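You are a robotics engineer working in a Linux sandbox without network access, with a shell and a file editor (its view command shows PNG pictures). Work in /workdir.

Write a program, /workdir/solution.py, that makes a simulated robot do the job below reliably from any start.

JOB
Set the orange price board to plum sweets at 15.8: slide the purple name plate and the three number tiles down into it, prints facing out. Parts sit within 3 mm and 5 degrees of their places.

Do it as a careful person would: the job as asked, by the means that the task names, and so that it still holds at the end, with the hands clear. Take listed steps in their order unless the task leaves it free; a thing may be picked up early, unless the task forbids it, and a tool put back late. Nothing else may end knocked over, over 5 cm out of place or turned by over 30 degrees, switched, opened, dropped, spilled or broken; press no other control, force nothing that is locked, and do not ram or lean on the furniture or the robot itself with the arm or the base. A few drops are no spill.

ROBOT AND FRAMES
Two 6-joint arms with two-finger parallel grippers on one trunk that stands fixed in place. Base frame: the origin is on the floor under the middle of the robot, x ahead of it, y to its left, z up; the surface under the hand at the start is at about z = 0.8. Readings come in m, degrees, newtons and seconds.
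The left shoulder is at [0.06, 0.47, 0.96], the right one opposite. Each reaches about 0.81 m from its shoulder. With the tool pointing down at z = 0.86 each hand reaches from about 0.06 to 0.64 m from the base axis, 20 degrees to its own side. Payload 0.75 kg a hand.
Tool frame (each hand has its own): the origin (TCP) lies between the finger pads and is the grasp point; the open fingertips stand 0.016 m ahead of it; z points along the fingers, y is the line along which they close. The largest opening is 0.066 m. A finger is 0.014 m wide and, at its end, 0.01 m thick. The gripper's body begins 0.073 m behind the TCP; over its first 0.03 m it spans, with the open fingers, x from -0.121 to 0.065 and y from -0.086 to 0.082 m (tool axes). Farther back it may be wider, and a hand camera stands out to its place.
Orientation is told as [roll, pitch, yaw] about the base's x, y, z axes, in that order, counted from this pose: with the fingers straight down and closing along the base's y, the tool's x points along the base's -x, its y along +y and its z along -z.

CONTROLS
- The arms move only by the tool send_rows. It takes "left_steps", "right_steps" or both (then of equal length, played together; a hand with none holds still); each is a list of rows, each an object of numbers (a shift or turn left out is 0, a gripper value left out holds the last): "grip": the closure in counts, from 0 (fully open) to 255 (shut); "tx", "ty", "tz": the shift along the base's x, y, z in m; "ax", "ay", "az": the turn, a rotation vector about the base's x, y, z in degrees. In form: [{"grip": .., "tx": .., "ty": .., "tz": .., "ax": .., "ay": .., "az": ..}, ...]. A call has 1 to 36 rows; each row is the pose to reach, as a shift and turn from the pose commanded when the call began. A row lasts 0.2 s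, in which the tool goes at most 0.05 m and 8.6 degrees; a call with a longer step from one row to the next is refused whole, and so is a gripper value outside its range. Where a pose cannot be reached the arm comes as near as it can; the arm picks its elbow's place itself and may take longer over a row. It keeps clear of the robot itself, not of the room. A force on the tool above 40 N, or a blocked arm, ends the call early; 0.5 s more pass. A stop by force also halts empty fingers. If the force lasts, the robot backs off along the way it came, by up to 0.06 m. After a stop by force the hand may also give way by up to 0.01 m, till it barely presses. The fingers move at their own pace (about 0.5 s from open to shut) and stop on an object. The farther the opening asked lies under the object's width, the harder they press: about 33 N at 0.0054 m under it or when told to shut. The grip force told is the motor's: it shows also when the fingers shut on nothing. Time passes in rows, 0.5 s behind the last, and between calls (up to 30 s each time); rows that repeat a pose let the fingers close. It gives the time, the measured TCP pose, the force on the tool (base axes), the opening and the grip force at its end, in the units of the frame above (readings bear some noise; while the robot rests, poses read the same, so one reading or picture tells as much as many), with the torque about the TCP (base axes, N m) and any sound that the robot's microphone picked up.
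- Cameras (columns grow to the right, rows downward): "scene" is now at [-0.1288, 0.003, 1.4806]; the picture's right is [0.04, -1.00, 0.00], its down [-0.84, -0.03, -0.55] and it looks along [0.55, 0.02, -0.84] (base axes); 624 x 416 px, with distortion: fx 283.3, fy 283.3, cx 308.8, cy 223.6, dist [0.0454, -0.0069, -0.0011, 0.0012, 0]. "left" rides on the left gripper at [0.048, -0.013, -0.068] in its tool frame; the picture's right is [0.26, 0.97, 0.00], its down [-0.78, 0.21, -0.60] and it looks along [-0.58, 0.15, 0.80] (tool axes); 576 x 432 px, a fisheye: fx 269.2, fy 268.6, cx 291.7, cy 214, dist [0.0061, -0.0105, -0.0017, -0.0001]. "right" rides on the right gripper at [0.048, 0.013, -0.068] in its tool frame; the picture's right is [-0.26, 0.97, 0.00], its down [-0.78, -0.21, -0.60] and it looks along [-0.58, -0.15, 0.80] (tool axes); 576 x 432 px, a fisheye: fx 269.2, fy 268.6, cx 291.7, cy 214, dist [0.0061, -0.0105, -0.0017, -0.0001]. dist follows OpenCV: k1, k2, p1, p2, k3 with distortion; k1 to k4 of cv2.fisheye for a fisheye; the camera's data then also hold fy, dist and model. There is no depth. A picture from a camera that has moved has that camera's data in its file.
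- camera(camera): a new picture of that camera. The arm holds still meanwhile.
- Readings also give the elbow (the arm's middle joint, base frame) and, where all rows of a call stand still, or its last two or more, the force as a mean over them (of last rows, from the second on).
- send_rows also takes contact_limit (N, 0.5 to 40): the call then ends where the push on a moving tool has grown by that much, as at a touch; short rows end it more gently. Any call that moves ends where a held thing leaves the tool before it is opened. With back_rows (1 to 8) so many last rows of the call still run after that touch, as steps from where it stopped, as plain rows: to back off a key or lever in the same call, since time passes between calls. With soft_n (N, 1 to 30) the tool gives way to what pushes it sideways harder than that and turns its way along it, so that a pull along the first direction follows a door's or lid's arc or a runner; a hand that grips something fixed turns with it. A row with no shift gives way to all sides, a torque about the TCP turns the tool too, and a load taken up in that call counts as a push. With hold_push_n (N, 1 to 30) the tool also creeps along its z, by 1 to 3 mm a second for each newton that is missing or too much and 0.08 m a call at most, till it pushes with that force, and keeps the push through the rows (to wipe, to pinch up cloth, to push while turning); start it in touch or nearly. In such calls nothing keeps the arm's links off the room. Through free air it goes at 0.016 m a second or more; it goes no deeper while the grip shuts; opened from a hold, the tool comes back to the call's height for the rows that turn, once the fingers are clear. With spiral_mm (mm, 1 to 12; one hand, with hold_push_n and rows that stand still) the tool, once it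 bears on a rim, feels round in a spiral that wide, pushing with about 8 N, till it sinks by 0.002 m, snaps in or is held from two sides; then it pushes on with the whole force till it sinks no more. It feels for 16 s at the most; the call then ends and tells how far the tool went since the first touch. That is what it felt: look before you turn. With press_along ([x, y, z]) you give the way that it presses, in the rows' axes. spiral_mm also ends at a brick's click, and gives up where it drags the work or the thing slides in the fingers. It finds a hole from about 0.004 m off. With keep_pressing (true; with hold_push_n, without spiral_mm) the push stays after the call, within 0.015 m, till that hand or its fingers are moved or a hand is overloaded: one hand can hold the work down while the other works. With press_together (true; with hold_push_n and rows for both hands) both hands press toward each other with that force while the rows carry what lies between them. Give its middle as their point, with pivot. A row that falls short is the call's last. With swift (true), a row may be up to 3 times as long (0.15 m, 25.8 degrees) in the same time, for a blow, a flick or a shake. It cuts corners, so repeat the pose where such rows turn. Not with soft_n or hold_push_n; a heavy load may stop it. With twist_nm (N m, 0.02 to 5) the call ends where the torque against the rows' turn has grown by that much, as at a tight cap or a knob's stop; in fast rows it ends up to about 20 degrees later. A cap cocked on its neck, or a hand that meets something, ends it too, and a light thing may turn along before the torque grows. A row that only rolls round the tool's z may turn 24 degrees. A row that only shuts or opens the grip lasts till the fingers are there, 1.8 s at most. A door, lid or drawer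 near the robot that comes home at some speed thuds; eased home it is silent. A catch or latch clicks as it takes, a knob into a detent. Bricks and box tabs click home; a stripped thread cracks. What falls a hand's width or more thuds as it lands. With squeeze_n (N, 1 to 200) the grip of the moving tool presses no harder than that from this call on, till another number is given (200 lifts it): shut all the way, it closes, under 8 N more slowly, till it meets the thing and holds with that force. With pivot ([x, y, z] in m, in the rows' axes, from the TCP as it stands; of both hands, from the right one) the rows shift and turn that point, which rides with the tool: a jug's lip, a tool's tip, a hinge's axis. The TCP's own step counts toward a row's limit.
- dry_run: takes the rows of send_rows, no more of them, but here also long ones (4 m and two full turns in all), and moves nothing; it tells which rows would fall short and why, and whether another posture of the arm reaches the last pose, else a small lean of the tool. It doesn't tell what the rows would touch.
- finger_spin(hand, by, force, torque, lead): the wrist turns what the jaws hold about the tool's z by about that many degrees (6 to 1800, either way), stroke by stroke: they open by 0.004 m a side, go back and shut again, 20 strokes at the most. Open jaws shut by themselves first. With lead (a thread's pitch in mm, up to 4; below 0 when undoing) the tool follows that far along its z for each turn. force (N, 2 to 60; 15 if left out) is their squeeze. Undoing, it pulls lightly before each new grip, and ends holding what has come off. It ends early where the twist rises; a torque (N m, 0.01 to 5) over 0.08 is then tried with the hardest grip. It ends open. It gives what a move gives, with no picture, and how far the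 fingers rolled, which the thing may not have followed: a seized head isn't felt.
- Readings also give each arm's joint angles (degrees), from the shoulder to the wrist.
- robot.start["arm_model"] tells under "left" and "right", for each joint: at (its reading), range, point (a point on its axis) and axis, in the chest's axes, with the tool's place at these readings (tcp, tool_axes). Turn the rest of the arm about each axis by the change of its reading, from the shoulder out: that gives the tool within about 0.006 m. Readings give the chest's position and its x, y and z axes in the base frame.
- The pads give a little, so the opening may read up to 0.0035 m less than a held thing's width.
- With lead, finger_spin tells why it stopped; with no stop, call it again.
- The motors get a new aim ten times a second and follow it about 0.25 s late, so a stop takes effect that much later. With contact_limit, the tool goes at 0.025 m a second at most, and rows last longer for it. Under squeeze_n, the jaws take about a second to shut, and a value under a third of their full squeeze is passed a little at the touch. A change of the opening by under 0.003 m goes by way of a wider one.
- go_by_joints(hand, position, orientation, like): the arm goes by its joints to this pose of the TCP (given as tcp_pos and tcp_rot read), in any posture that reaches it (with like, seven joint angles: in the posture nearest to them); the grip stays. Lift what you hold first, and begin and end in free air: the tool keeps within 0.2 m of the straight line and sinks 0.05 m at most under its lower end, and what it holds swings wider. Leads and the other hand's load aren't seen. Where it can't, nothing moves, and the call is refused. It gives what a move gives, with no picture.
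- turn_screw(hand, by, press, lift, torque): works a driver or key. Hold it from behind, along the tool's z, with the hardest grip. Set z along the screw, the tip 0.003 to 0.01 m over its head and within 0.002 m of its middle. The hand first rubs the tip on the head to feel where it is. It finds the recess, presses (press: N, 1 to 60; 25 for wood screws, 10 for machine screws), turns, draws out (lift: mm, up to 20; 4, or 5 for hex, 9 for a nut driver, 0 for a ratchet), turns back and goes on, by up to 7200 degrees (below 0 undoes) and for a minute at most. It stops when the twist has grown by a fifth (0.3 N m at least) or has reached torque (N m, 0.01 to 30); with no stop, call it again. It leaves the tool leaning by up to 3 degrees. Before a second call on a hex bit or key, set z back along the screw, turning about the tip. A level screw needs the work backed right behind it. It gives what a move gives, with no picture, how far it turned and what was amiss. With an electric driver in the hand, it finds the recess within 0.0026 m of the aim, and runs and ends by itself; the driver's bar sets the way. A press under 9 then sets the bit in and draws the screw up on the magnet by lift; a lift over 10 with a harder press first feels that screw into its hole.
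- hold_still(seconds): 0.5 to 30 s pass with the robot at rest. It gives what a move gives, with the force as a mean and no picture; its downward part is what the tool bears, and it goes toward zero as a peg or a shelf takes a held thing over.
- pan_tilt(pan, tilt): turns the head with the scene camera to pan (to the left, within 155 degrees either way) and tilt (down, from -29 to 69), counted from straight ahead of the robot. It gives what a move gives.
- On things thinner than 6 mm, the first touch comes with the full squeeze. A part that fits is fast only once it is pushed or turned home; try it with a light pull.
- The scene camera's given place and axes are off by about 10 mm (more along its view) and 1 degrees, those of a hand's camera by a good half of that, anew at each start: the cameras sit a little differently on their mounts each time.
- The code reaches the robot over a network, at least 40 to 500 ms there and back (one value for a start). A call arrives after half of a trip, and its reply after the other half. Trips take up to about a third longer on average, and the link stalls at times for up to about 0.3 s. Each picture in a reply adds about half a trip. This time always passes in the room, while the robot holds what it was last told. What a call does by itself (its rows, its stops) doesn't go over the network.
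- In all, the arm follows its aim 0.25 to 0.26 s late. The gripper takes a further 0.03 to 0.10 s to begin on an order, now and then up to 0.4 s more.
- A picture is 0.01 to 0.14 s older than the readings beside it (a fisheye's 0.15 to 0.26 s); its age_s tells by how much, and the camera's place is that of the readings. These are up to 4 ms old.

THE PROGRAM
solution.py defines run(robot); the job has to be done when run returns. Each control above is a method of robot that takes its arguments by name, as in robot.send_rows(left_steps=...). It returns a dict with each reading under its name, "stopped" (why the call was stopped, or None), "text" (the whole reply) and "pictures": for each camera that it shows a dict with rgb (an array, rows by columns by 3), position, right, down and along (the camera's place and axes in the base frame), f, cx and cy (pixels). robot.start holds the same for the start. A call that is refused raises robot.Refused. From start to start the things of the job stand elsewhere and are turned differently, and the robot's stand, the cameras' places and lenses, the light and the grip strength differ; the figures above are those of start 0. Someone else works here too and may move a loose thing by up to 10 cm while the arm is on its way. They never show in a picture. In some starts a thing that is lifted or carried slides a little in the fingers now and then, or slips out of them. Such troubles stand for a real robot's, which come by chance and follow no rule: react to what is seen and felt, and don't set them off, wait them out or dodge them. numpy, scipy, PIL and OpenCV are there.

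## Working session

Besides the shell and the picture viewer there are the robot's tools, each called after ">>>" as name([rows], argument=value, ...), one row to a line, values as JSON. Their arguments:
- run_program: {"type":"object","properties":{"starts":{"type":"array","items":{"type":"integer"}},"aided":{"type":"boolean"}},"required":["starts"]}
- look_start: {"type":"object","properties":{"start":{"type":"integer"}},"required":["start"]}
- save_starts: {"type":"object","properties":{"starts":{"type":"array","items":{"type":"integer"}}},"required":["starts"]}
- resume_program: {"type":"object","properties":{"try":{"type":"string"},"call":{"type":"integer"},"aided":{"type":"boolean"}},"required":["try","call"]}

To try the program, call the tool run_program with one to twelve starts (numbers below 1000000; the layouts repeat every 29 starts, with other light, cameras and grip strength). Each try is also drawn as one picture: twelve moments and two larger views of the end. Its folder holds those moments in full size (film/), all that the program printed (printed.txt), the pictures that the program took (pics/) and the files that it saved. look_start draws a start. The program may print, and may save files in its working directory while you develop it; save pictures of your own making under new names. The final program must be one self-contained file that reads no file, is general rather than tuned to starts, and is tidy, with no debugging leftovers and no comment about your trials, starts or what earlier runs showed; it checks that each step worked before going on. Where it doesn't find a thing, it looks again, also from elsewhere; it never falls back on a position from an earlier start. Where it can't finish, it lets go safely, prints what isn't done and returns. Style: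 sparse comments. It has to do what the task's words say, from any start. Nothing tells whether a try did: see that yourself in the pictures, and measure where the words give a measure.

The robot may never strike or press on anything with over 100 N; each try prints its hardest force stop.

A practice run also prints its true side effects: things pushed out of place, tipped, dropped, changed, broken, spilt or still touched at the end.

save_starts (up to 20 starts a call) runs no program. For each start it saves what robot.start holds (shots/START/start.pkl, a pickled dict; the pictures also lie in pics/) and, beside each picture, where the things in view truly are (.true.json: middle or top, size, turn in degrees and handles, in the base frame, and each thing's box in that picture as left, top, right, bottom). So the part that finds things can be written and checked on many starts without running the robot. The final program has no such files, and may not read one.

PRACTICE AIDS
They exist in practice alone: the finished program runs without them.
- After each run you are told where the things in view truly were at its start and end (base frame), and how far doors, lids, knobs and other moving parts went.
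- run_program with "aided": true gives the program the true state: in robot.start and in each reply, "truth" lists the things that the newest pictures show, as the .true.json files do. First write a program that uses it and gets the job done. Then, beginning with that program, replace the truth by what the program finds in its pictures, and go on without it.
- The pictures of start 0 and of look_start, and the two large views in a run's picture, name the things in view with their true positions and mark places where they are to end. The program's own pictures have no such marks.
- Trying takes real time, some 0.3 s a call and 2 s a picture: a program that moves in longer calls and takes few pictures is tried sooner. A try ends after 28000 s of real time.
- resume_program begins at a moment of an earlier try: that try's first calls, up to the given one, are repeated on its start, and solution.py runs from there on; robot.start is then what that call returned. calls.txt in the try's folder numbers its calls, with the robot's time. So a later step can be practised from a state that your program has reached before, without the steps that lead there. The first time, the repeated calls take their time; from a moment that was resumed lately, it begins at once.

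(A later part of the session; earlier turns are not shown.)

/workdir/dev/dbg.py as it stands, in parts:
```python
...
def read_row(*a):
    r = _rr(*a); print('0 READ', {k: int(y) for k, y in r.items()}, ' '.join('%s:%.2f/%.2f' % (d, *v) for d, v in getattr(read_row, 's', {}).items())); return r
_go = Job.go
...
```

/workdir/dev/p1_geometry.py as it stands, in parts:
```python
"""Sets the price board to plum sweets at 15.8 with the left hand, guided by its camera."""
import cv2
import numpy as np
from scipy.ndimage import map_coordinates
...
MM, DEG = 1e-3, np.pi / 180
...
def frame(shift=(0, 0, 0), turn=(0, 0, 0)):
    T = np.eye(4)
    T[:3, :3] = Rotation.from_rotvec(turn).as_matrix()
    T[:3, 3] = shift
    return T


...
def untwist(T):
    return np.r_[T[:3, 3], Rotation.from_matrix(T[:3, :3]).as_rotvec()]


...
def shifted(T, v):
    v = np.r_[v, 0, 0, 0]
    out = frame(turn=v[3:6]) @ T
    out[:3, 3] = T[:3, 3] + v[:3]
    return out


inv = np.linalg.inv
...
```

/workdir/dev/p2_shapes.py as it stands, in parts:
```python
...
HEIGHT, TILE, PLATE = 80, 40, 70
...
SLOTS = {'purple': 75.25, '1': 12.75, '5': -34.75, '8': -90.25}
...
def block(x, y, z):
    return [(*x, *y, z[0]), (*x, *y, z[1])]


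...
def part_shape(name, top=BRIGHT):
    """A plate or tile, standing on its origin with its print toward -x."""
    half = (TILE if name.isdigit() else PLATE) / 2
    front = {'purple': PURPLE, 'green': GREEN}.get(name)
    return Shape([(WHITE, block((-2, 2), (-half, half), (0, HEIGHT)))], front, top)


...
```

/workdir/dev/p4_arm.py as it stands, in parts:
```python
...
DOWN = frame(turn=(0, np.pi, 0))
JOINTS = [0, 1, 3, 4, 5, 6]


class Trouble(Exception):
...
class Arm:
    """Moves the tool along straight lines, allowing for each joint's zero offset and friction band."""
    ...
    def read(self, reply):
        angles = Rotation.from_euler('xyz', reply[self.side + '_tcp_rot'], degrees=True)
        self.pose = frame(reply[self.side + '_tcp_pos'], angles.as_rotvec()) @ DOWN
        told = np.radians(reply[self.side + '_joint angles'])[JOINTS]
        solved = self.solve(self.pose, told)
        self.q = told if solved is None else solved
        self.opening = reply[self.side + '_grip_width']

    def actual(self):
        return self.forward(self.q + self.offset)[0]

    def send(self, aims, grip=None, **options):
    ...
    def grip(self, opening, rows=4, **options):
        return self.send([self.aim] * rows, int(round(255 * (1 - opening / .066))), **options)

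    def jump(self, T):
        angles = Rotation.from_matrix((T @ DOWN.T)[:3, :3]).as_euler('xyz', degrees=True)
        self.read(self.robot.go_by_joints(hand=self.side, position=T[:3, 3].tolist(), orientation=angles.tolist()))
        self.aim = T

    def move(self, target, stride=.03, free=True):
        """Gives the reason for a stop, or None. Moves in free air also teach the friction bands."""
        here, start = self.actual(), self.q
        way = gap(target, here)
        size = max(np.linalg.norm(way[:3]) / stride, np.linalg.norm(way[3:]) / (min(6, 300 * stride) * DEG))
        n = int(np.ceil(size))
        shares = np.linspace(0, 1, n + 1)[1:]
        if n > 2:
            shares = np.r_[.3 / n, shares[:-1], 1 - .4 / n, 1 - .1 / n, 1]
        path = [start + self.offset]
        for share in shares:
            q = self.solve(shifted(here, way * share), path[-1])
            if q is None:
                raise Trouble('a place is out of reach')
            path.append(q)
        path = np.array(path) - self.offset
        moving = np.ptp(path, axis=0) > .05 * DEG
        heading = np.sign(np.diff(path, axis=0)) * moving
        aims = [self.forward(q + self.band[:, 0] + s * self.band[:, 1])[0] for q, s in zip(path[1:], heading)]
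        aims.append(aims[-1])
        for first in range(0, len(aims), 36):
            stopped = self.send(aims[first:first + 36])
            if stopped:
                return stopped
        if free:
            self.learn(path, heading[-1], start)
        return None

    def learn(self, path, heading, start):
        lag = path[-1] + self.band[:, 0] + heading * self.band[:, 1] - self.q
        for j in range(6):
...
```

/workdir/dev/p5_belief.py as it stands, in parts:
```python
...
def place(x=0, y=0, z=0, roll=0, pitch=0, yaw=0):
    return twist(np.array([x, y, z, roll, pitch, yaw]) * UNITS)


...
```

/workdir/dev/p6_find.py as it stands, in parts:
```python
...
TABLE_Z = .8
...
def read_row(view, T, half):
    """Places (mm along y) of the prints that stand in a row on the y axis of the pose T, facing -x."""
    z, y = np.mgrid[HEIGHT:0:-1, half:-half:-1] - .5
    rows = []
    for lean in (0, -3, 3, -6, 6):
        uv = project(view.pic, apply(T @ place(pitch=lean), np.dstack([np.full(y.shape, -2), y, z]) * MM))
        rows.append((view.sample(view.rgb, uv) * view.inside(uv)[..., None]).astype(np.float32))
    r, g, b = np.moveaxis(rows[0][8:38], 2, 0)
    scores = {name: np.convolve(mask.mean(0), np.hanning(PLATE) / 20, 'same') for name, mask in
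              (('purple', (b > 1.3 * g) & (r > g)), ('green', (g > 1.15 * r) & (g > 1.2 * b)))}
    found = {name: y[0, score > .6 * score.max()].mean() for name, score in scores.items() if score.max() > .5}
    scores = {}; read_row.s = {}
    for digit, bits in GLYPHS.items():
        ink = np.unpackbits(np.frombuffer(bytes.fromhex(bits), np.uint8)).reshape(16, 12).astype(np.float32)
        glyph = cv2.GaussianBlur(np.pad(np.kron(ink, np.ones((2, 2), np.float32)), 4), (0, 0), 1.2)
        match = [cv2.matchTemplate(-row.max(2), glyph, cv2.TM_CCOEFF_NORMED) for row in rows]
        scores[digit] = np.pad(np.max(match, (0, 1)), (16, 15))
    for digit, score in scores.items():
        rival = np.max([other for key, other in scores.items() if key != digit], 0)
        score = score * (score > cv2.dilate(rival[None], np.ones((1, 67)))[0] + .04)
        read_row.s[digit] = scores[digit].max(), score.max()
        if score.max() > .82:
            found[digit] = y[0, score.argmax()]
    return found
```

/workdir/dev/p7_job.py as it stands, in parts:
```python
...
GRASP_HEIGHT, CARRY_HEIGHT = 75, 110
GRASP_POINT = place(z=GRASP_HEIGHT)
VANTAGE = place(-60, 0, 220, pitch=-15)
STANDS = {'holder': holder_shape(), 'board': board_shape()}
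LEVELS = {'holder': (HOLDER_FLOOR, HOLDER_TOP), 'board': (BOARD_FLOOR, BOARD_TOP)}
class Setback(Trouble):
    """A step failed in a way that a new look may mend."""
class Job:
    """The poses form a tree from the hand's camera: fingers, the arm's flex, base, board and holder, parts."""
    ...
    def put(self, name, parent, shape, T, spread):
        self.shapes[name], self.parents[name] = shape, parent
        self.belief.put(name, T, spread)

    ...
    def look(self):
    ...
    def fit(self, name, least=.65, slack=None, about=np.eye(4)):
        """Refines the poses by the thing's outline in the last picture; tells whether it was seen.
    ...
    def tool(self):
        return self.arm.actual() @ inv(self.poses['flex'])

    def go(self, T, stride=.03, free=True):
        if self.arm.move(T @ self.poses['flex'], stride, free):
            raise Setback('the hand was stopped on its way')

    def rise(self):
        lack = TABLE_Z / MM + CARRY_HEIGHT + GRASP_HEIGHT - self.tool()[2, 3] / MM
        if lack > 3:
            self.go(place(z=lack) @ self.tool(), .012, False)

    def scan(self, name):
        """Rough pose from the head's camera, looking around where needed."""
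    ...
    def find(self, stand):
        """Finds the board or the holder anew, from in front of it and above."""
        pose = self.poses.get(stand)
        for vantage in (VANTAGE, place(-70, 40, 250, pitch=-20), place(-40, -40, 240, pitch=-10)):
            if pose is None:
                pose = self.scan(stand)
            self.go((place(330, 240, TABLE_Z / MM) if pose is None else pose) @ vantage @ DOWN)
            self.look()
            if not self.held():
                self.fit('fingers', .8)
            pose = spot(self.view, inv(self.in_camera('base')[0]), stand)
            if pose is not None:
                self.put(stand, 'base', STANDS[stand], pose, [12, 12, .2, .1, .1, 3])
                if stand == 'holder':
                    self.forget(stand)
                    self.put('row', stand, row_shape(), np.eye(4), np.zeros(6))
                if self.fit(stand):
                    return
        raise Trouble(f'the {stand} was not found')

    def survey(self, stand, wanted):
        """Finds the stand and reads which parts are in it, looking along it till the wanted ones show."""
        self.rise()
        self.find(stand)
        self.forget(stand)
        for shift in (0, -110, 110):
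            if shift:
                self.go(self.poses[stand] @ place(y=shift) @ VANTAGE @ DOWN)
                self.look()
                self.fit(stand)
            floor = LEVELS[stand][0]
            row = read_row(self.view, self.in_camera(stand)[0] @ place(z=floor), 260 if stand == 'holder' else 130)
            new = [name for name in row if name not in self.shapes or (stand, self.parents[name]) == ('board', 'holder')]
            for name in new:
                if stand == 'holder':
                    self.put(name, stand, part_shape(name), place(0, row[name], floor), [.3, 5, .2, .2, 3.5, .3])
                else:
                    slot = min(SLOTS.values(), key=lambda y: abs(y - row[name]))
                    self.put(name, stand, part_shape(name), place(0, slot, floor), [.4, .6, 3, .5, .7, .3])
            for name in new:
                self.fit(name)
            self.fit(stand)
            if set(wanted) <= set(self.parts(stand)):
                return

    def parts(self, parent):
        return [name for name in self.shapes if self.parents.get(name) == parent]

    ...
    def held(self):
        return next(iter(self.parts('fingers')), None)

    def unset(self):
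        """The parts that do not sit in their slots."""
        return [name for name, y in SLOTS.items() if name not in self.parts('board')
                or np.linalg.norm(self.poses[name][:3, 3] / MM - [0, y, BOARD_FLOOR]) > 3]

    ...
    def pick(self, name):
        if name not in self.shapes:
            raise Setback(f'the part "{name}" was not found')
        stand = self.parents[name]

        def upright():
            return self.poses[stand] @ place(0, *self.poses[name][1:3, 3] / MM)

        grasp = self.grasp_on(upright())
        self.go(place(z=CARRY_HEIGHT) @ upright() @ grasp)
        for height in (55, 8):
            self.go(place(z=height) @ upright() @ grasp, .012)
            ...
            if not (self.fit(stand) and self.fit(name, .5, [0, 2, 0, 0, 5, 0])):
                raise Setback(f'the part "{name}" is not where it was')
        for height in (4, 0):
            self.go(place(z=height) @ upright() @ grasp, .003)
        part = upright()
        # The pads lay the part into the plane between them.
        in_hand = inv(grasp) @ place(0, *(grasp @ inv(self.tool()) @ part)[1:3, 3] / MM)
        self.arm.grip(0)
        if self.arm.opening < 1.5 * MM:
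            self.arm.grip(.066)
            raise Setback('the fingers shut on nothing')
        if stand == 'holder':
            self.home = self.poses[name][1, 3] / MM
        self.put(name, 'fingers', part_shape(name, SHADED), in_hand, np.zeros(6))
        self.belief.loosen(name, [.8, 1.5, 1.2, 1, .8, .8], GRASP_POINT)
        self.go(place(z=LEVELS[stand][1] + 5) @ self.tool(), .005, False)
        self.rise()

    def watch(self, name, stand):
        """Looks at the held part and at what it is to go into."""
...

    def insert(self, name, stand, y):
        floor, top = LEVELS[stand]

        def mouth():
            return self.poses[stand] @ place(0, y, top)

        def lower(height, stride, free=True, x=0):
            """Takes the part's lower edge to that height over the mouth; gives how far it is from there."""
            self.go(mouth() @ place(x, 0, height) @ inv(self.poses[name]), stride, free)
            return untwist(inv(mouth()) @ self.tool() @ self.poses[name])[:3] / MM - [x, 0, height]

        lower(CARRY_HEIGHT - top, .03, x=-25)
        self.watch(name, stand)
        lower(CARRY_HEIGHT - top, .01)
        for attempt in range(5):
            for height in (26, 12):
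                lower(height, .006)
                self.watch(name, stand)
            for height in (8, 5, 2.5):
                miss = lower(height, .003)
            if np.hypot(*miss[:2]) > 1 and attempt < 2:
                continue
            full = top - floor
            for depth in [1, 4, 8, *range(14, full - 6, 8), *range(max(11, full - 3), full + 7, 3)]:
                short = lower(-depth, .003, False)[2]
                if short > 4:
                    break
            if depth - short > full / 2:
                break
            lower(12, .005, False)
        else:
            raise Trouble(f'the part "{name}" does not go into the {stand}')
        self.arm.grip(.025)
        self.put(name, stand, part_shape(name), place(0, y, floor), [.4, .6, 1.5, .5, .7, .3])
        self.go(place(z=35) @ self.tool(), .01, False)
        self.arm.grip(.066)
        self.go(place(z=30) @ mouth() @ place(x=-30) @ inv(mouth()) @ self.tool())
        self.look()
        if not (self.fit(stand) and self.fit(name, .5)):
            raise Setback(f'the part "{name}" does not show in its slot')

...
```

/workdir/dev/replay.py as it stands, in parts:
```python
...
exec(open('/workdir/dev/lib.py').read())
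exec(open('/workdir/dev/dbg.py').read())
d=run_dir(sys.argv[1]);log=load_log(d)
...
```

View /tmp/m1.png

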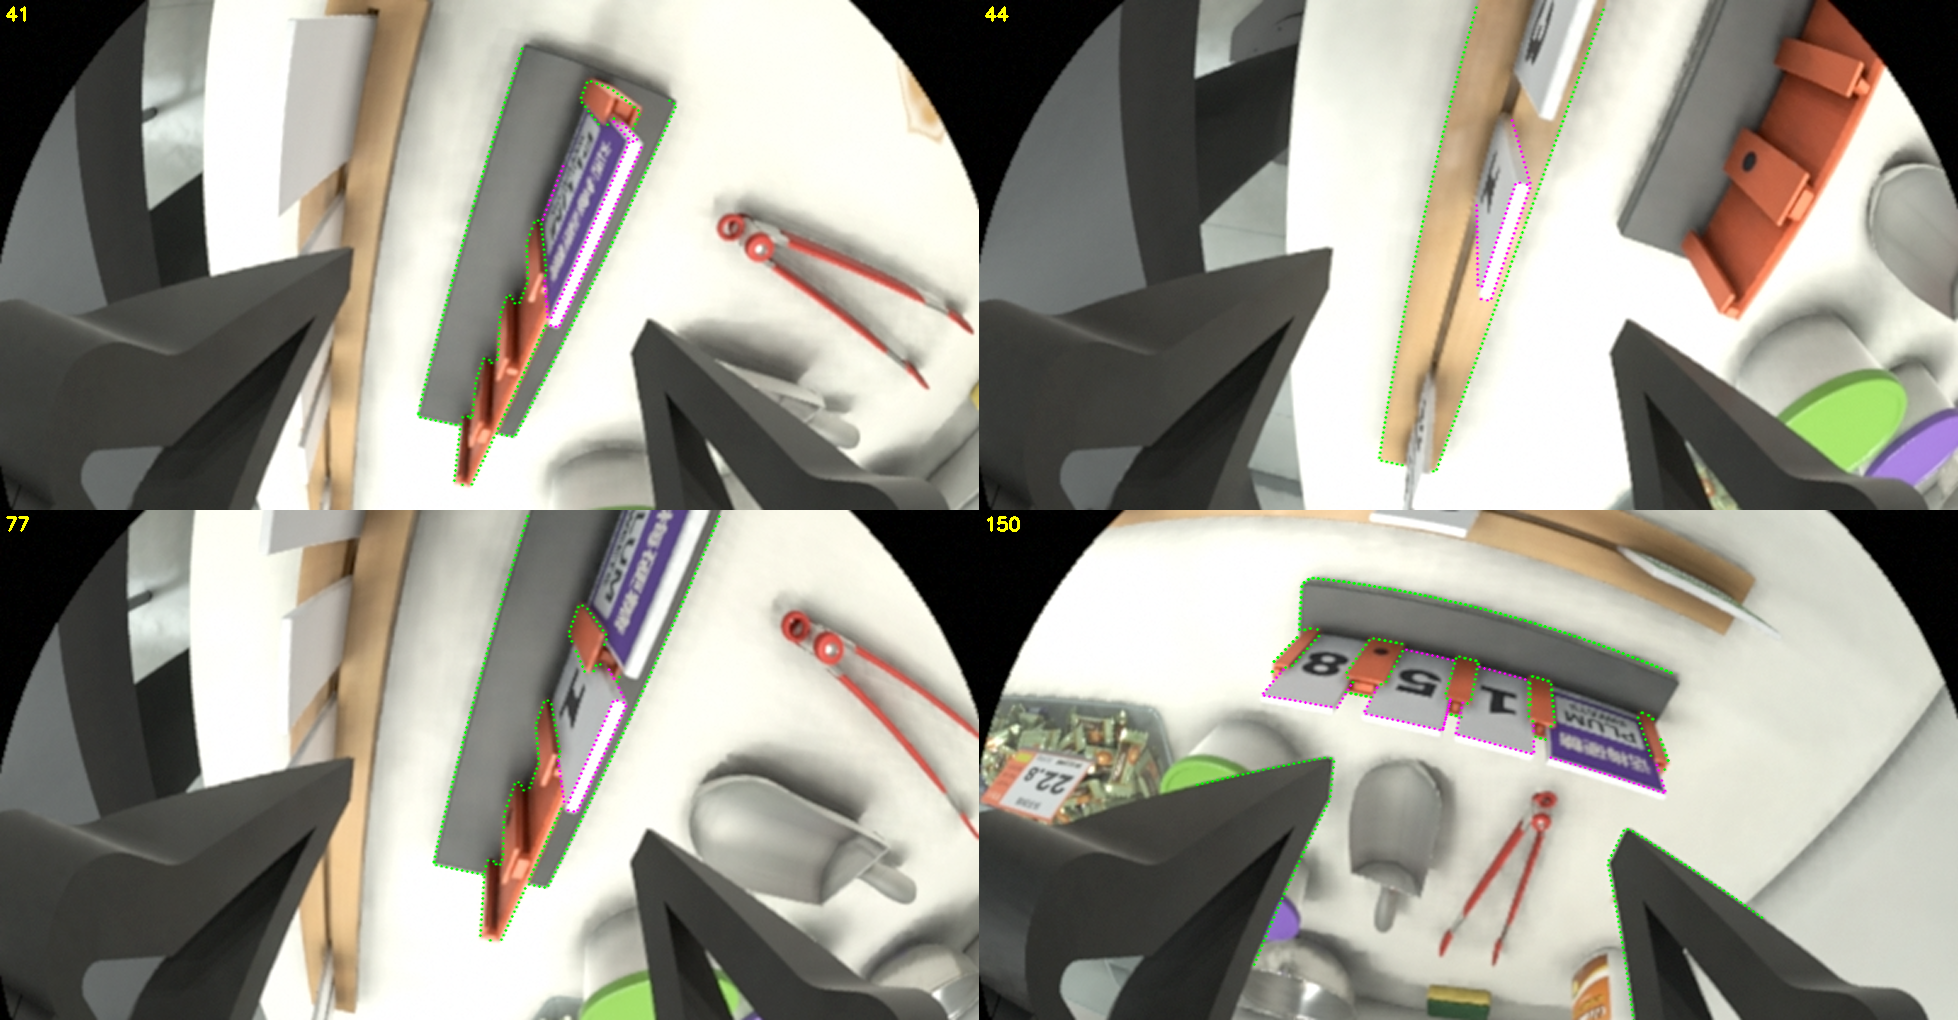

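```bash
cd /workdir; cp -r dev /workdir/dev_bak1; python3 - <<'E'
import re
def sub(f,a,b,n=1):
    s=open(f).read(); assert s.count(a)>=1,(f,a); assert n==0 or s.count(a)==n,(f,a,s.count(a)); open(f,'w').write(s.replace(a,b))
f='dev/p6_find.py'
sub(f,"    scores = {}; read_row.s = {}\n","    scores = {}\n")
sub(f,"        read_row.s[digit] = scores[digit].max(), score.max()\n","")
f='dev/p2_shapes.py'
sub(f,"block((-2, 2), (-half, half), (0, HEIGHT))","block((-2.15, 2.15), (-half, half), (0, HEIGHT))")
f='dev/p4_arm.py'
sub(f,"""        told = np.radians(reply[self.side + '_joint angles'])[JOINTS]
""","""        self.posture = [float(angle) for angle in reply[self.side + '_joint angles']]
        told = np.radians(self.posture)[JOINTS]
""")
sub(f,"""        self.opening = reply[self.side + '_grip_width']
""","""        self.opening, self.force = reply[self.side + '_grip_width'], reply[self.side + '_ft_force']
""")
sub(f,"""        self.read(self.robot.go_by_joints(hand=self.side, position=T[:3, 3].tolist(), orientation=angles.tolist()))
""","""        self.read(self.robot.go_by_joints(hand=self.side, position=T[:3, 3].tolist(), orientation=angles.tolist(),
                                          like=self.posture))
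""")
sub(f,"""        if free:
            self.learn(path, heading[-1], start)
        return None
""","""        if free:
            if self.force[2] > 10 and self.actual()[2, 3] - target[2, 3] > 5 * MM:
                return 'it met something below'
            self.learn(path, heading[-1], start)
        return None
""")
f='dev/p7_job.py'
sub(f,"""        if self.arm.move(T @ self.poses['flex'], stride, free):
            raise Setback('the hand was stopped on its way')
""","""        stopped, name = self.arm.move(T @ self.poses['flex'], stride, free), self.held()
        if name and self.arm.opening < 1.5 * MM:
            del self.shapes[name]
            self.arm.grip(OPEN)
            raise Setback(f'the part "{name}" slipped out')
        if stopped:
            raise Setback(f'the hand was stopped: {stopped}')
""")
sub(f,"""        self.look()
        if self.arm.opening < 1.5 * MM:
            del self.shapes[name]
            self.arm.grip(.066)
            raise Setback(f'the part "{name}" slipped out')
""","""        self.look()
""")
sub(f,"""        if self.arm.opening < 1.5 * MM:
            self.arm.grip(.066)
            raise Setback('the fingers shut on nothing')
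""","""        if not 1.5 < self.arm.opening / MM < 6:
            self.arm.grip(OPEN)
            raise Setback(f'the fingers missed the part "{name}"')
""")
sub(f,"""        for vantage in (VANTAGE, place(-70, 40, 250, pitch=-20), place(-40, -40, 240, pitch=-10)):
            if pose is None:
                pose = self.scan(stand)
            self.go((place(330, 240, TABLE_Z / MM) if pose is None else pose) @ vantage @ DOWN)
""","""        for vantage, lookout in zip(VANTAGES, LOOKOUTS):
            if pose is None:
                pose = self.scan(stand)
            self.go((lookout if pose is None else pose @ vantage) @ DOWN)
""")
sub(f,"VANTAGE = place(-60, 0, 220, pitch=-15)\n","""VANTAGES = place(-60, 0, 220, pitch=-15), place(-70, 40, 250, pitch=-20), place(-40, -40, 240, pitch=-10)
# Places across the arm's reach to look from where the head's camera does not show a thing.
LOOKOUTS = [place(280, y, TABLE_Z / MM + 250, pitch=-15) for y in (250, 50, 450)]
""")
sub(f,"place(y=shift) @ VANTAGE @ DOWN","place(y=shift) @ VANTAGES[0] @ DOWN")
s=open(f).read()
i=s.index("    def insert(self")
s=s[:i]+'''    def insert(self, name, stand, y):
        floor, top = LEVELS[stand]
        full = top - floor

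        def lower(height, stride, free=True, aside=(0, 0)):
            """Takes the part's lower edge to that height over the slot's mouth; gives how far off it ends."""
            goal = self.poses[stand] @ place(aside[0], y + aside[1], top + height)
            self.go(goal @ inv(self.poses[name]), stride, free)
            return untwist(inv(goal) @ self.tool() @ self.poses[name])[:3] / MM

        lower(CARRY_HEIGHT - top, .03, aside=(-25, 0))
        self.watch(name, stand)
        lower(CARRY_HEIGHT - top, .01)
        for attempt, aside in enumerate([(0, 0)] * 4 + [(1.5, 0), (-1.5, 0), (0, 1.5), (0, -1.5)]):
            for height in (26, 12):
                lower(height, .006, aside=aside)
                self.watch(name, stand)
            for height in (8, 5, 2.5):
                miss = lower(height, .003, aside=aside)
            if np.hypot(*miss[:2]) > 1 and attempt < 2:
                continue
            # Short steps down, till the part bears on the slot's floor or on its rim.
            for depth in [1, 4, 8, *range(14, full - 6, 8), *range(max(11, full - 3), full + 7, 3)]:
                short = lower(-depth, .003, False, aside)[2]
                if short > 4:
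                    break
            if depth - short > full / 2:
                break
            lower(12, .005, False, aside)
        else:
            raise Trouble(f'the part "{name}" does not go into the {stand}')
        self.arm.grip(.025)
        self.put(name, stand, part_shape(name), place(0, y, floor), [.4, .6, 1.5, .5, .7, .3])
        self.go(place(z=35) @ self.tool(), .01, False)
        self.arm.grip(OPEN)
        self.go(shifted(self.tool(), self.poses[stand][:3, :3] @ [-.03, 0, .03]))
        self.look()
        if not (self.fit(stand) and self.fit(name, .5)):
            raise Setback(f'the part "{name}" does not show in its slot')

    def work(self):
        Arm(self.robot, 'right').jump(frame((.25, -.42, 1.1)) @ DOWN)
        self.arm.jump(shifted(self.arm.pose, (0, 0, .01)))
        for _ in range(8):
            try:
                self.survey('board', self.parts('board'))
                if not self.unset():
                    return
                if self.held():
                    self.insert(self.held(), 'board', SLOTS[self.held()])
                self.survey('holder', [name for name in self.unset() if name not in self.parts('board')])
                for name in self.unset():
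                    if name in self.shapes:
                        self.pick(name)
                        self.insert(name, 'board', SLOTS[name])
                    else:
                        print(f'The part "{name}" was not found.')
            except Setback as setback:
                print('Looking again:', setback)
        raise Trouble('the tries are used up')

    def let_go(self):
        """Puts a held part back into the holder, or else sets it down, and lifts the hand clear."""
        if self.held():
            with suppress(Exception):
                self.survey('holder', [])
                self.insert(self.held(), 'holder', self.home)
        if self.held():
            self.arm.send([shifted(self.arm.aim, (0, 0, -.005 * k)) for k in range(1, 37)], contact_limit=12)
            del self.shapes[self.held()]
        self.arm.grip(OPEN)
        self.rise()


def run(robot):
    job = Job(robot)
    try:
        job.work()
    except Exception as trouble:
        print(f'Not done: {trouble}. Parts not known to sit in the board: {", ".join(job.unset())}.')
        with suppress(Trouble, robot.Refused):
            job.let_go()
'''
s=s.replace("""        if name not in self.shapes:
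            raise Setback(f'the part "{name}" was not found')
""","")
open(f,'w').write(s)
sub('dev/p4_arm.py',"JOINTS = [0, 1, 3, 4, 5, 6]\n","JOINTS = [0, 1, 3, 4, 5, 6]\nOPEN = .066\n")
sub('dev/p4_arm.py',"opening / .066","opening / OPEN")
sub('dev/p1_geometry.py',"import cv2\n","from contextlib import suppress\n\nimport cv2\n")
sub('dev/dbg.py',""", ' '.join('%s:%.2f/%.2f' % (d, *v) for d, v in getattr(read_row, 's', {}).items()))""",")")
E
grep -n "066" dev/p*.py; sh dev/build.sh; time python3 dev/replay.py 19_239 | grep -E "FIT (purple|[158]) |Look|Not|not" | cut -c1-190
```

```text
dev/p4_arm.py:6:OPEN = .066
8 FIT purple ok q 1.00 - n 37 v [-0.2 1.9 0.2 -0.3 -3.3 -0.1] chi 1.0 sd [0.7 0.8 1.3 0.6 0.4 0.4] pose [-0.0 -69.5 5.0 -0.0 -3.2 0.0] 
8 FIT 1 ok q 0.89 - n 54 v [0.1 0.6 -0.1 -0.1 3.4 -0.1] chi 1.0 sd [0.7 0.5 1.1 0.5 0.6 0.4] pose [0.0 1.7 5.0 -0.0 3.3 -0.0] 
8 FIT 5 ok q 0.68 - n 37 v [0.1 -3.4 -0.2 0.1 3.0 0.1] chi 1.1 sd [0.9 1.3 1.6 0.4 0.8 0.4] pose [0.0 -204.6 5.0 -0.0 2.9 0.0] 
8 FIT 8 ok q 0.82 - n 51 v [0.1 1.5 -0.1 -0.0 3.0 -0.0] chi 0.9 sd [0.8 0.8 1.3 0.4 0.6 0.4] pose [0.0 117.9 5.0 0.0 2.9 -0.0] 
11 FIT purple ok q 0.69 (0.69) n 96 v [-0.0 -3.5 0.0 0.8 0.6 -0.0] chi 1.5 sd [0.3 0.8 0.8 0.4 0.2 0.2] pose [0.0 -69.8 5.0 -0.0 -3.4 0.1] 
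13 FIT purple ok q 0.90 - n 143 v [-0.0 0.1 -0.4 -0.1 -0.2 0.1] chi 1.4 sd [0.2 0.6 0.4 0.3 0.2 0.1] pose [0.0 -70.1 4.9 -0.0 -2.9 0.1] 
20 FIT purple ok q 0.92 SLID0.80 n 118 v [-1.2 -1.1 4.0 -1.2 0.3 -0.2] chi 1.3 sd [0.2 0.5 1.6 0.4 0.2 0.3] pose [0.8 1.6 71.1 -6.8 -0.3 0.1] 
23 FIT purple ok q 0.90 - n 137 v [0.1 -0.0 0.1 -0.0 -0.1 0.0] chi 0.7 sd [0.1 0.4 1.1 0.3 0.1 0.2] pose [0.8 1.6 70.9 -6.7 -0.2 0.1] 
25 FIT purple ok q 0.88 - n 113 v [-0.0 0.0 0.2 -0.0 -0.0 0.0] chi 0.2 sd [0.1 0.3 0.9 0.3 0.1 0.2] pose [0.8 1.5 70.8 -6.7 -0.2 0.1] 
41 FIT purple ok q 0.87 - n 110 v [-0.2 0.2 -0.2 -0.2 -0.5 0.1] chi 0.9 sd [0.3 0.6 1.0 0.4 0.3 0.2] pose [-0.1 75.4 13.8 -0.1 -0.4 0.1] 
44 FIT 1 ok q 0.94 - n 79 v [0.0 -0.9 -0.4 -0.0 -0.3 0.1] chi 0.9 sd [0.3 0.6 0.7 0.3 0.2 0.3] pose [-0.0 1.6 5.0 -0.0 3.6 0.1] 
46 FIT 1 ok q 0.92 - n 86 v [0.1 -0.4 0.0 0.0 0.2 0.2] chi 1.4 sd [0.2 0.5 0.5 0.2 0.2 0.2] pose [0.0 1.7 5.0 -0.0 3.6 0.2] 
53 FIT 1 ok q 0.87 (0.88) n 76 v [-0.9 -1.3 0.0 -0.5 0.5 -0.2] chi 1.0 sd [0.2 0.7 1.0 0.5 0.2 0.4] pose [0.3 2.6 75.0 -7.5 -0.4 0.2] 
56 FIT 1 ok q 0.84 (0.84) n 70 v [-0.1 -0.2 -0.0 -0.1 0.0 -0.1] chi 0.7 sd [0.1 0.5 1.0 0.4 0.2 0.3] pose [0.4 2.6 75.0 -7.4 -0.5 0.3] 
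58 FIT 1 ok q 0.87 (0.87) n 77 v [0.0 -0.1 -0.1 -0.0 -0.0 -0.0] chi 0.3 sd [0.1 0.5 1.0 0.3 0.1 0.3] pose [0.3 2.7 75.1 -7.3 -0.5 0.3] 
77 FIT 1 ok q 0.97 - n 65 v [-0.0 0.1 -1.0 -0.1 -0.2 0.0] chi 0.8 sd [0.4 0.5 1.1 0.4 0.4 0.3] pose [-0.0 12.9 13.1 -0.1 -0.2 0.0] 
80 FIT 5 ok q 0.92 - n 65 v [0.0 -0.0 -0.4 -0.4 0.1 0.3] chi 0.8 sd [0.3 0.9 1.1 0.6 0.3 0.3] pose [0.0 -204.8 5.0 -0.0 3.3 0.2] 
82 FIT 5 ok q 0.93 - n 89 v [0.0 -0.3 -0.3 0.1 0.1 0.3] chi 1.2 sd [0.3 0.7 0.5 0.4 0.2 0.2] pose [0.0 -205.0 5.0 -0.0 3.6 0.3] 
89 FIT 5 ok q 0.56 (0.57) n 90 v [-1.3 -0.4 -0.1 -0.1 0.7 0.1] chi 1.0 sd [0.2 1.3 1.2 0.9 0.3 0.4] pose [0.4 2.2 75.1 -19.9 -0.6 -0.3] 
92 FIT 5 ok q 0.87 SLID0.57 n 89 v [0.3 -7.6 -4.4 -6.4 -0.3 -0.0] chi 1.8 sd [0.2 1.0 1.7 0.8 0.2 0.3] pose [0.4 0.9 80.1 -13.5 -0.4 -0.2] 
94 FIT 5 ok q 0.88 (0.89) n 90 v [0.1 -0.4 -0.2 -0.1 -0.0 -0.1] chi 0.4 sd [0.2 0.7 1.6 0.6 0.2 0.3] pose [0.3 1.1 80.3 -13.4 -0.4 -0.1] 
112 FIT 5 ok q 0.97 - n 73 v [0.1 0.1 -0.1 -0.1 -0.4 0.1] chi 0.7 sd [0.3 0.6 1.1 0.4 0.2 0.3] pose [0.1 -34.7 13.9 -0.1 -0.4 0.1] 
115 FIT 8 ok q 0.95 - n 59 v [0.1 0.1 -0.3 -0.0 0.3 0.1] chi 0.8 sd [0.3 0.6 0.7 0.3 0.2 0.3] pose [0.1 116.8 5.0 0.0 3.6 0.1] 
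117 FIT 8 ok q 0.85 (0.85) n 67 v [-0.0 -1.2 0.1 0.0 0.1 0.1] chi 1.7 sd [0.3 0.5 0.5 0.2 0.2 0.2] pose [0.1 116.8 5.0 -0.0 3.5 0.2] 
124 FIT 8 ok q 0.68 (0.67) n 69 v [-0.5 -1.4 -0.0 -0.6 0.3 0.7] chi 1.2 sd [0.2 0.6 1.0 0.4 0.2 0.6] pose [0.1 2.6 75.0 -7.4 -0.3 -0.7] 
127 FIT 8 ok q 0.68 (0.68) n 72 v [-0.0 -0.0 -0.0 -0.0 0.0 0.2] chi 0.3 sd [0.2 0.5 1.0 0.4 0.2 0.5] pose [0.1 2.6 75.0 -7.4 -0.3 -0.9] 
129 FIT 8 ok q 0.63 (0.66) n 69 v [-0.0 0.0 -0.0 0.0 0.0 -0.0] chi 0.3 sd [0.2 0.4 1.0 0.3 0.2 0.4] pose [0.1 2.6 75.0 -7.4 -0.3 -0.8] 
147 FIT 8 ok q 1.00 - n 48 v [-0.0 -0.0 -0.8 0.0 -0.1 0.0] chi 0.6 sd [0.4 0.5 1.2 0.4 0.4 0.3] pose [-0.0 -90.2 13.3 0.0 -0.1 0.0] 
150 FIT purple ok q 0.83 - n 42 v [0.4 0.2 -1.6 -0.5 0.1 -0.3] chi 0.7 sd [0.7 0.6 1.7 0.6 0.7 0.4] pose [0.0 75.3 13.2 -0.0 0.1 -0.1] 
150 FIT 1 ok q 1.00 - n 36 v [0.0 -0.6 0.6 0.6 -0.0 0.2] chi 1.1 sd [0.6 0.5 1.3 0.5 0.4 0.4] pose [0.1 12.4 14.4 0.3 0.0 0.0] 
150 FIT 5 ok q 1.00 - n 44 v [-0.0 -0.1 0.4 0.1 -0.1 0.0] chi 0.3 sd [0.5 0.5 1.2 0.5 0.4 0.4] pose [-0.0 -34.8 14.3 0.1 -0.1 -0.0] 
150 FIT 8 ok q 0.93 - n 27 v [0.1 -0.1 -0.3 0.1 0.1 0.0] chi 0.3 sd [0.6 0.6 1.5 0.5 0.6 0.4] pose [0.0 -90.3 13.8 0.1 0.1 0.0] 
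real	0m55.714s
user	1m25.025s
sys	0m0.976s
```

>>> run_program(starts=[22])

```text
start 22: the program ran to its end; ended at 295 s after 160 calls; force stops 0; side effects: none; picture: runs/020_start22/film.png
truly, at the start (base frame, m): purple name plate middle [0.278, 0.141, 0.845], turned -90.0 degrees; number one tile middle [0.283, 0.214, 0.845], turned -90.0 degrees; number five tile middle [0.283, 0.01, 0.845], turned -90.0 degrees; number eight tile middle [0.283, 0.33, 0.845], turned -90.0 degrees; green name plate middle [0.279, 0.403, 0.845], turned -90.0 degrees; green sweet middle [0.543, -0.253, 0.844], turned 0.0 degrees; green sweet middle [0.496, -0.25, 0.817], turned -1.0 degrees; green sweet middle [0.524, -0.25, 0.83], turned 168.0 degrees; green sweet middle [0.522, -0.252, 0.816], turned 17.0 degrees; green sweet middle [0.497, -0.209, 0.842], turned -11.0 degrees; green sweet middle [0.563, -0.268, 0.813], turned 82.0 degrees; number three tile middle [0.283, 0.272, 0.845], turned -90.0 degrees; green sweet middle [0.555, -0.21, 0.856], turned -175.0 degrees; green sweet middle [0.584, -0.224, 0.86], turned 130.0 degrees; green sweet middle [0.549, -0.197, 0.865], turned 102.0 degrees; green sweet middle [0.592, -0.238, 0.845], turned -47.0 degrees
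truly, at the end (base frame, m): purple name plate middle [0.395, 0.374, 0.854], turned -90.0 degrees; number one tile middle [0.395, 0.312, 0.854], turned -90.0 degrees; number five tile middle [0.395, 0.266, 0.854], turned -90.0 degrees; number eight tile middle [0.395, 0.211, 0.854], turned -90.0 degrees; number three tile middle [0.283, 0.272, 0.845], turned -90.0 degrees; green name plate middle [0.277, 0.403, 0.845], turned -90.0 degrees; price board middle [0.395, 0.3, 0.833], turned -90.0 degrees; tile holder middle [0.279, 0.214, 0.808], turned -90.0 degrees; number two tile middle [0.283, 0.068, 0.845], turned -90.0 degrees; green tub lid middle [0.53, 0.13, 0.864], turned -90.0 degrees; tub with the green lid middle [0.53, 0.13, 0.833], turned -90.0 degrees; sweet scoop middle [0.6, 0.265, 0.821], turned 2.0 degrees; tongs middle [0.626, 0.39, 0.815], turned 0.0 degrees; green sweet middle [0.521, 0.014, 0.839], turned 54.0 degrees; green sweet middle [0.549, 0.028, 0.829], turned 179.0 degrees; green sweet middle [0.522, -0.004, 0.837], turned 171.0 degrees
truly, parts that move: spray bottle trigger turns from 0 (shut) to 20 (open) degrees: -0 at the start, -0 to -0 on the way, -0 at the end
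```

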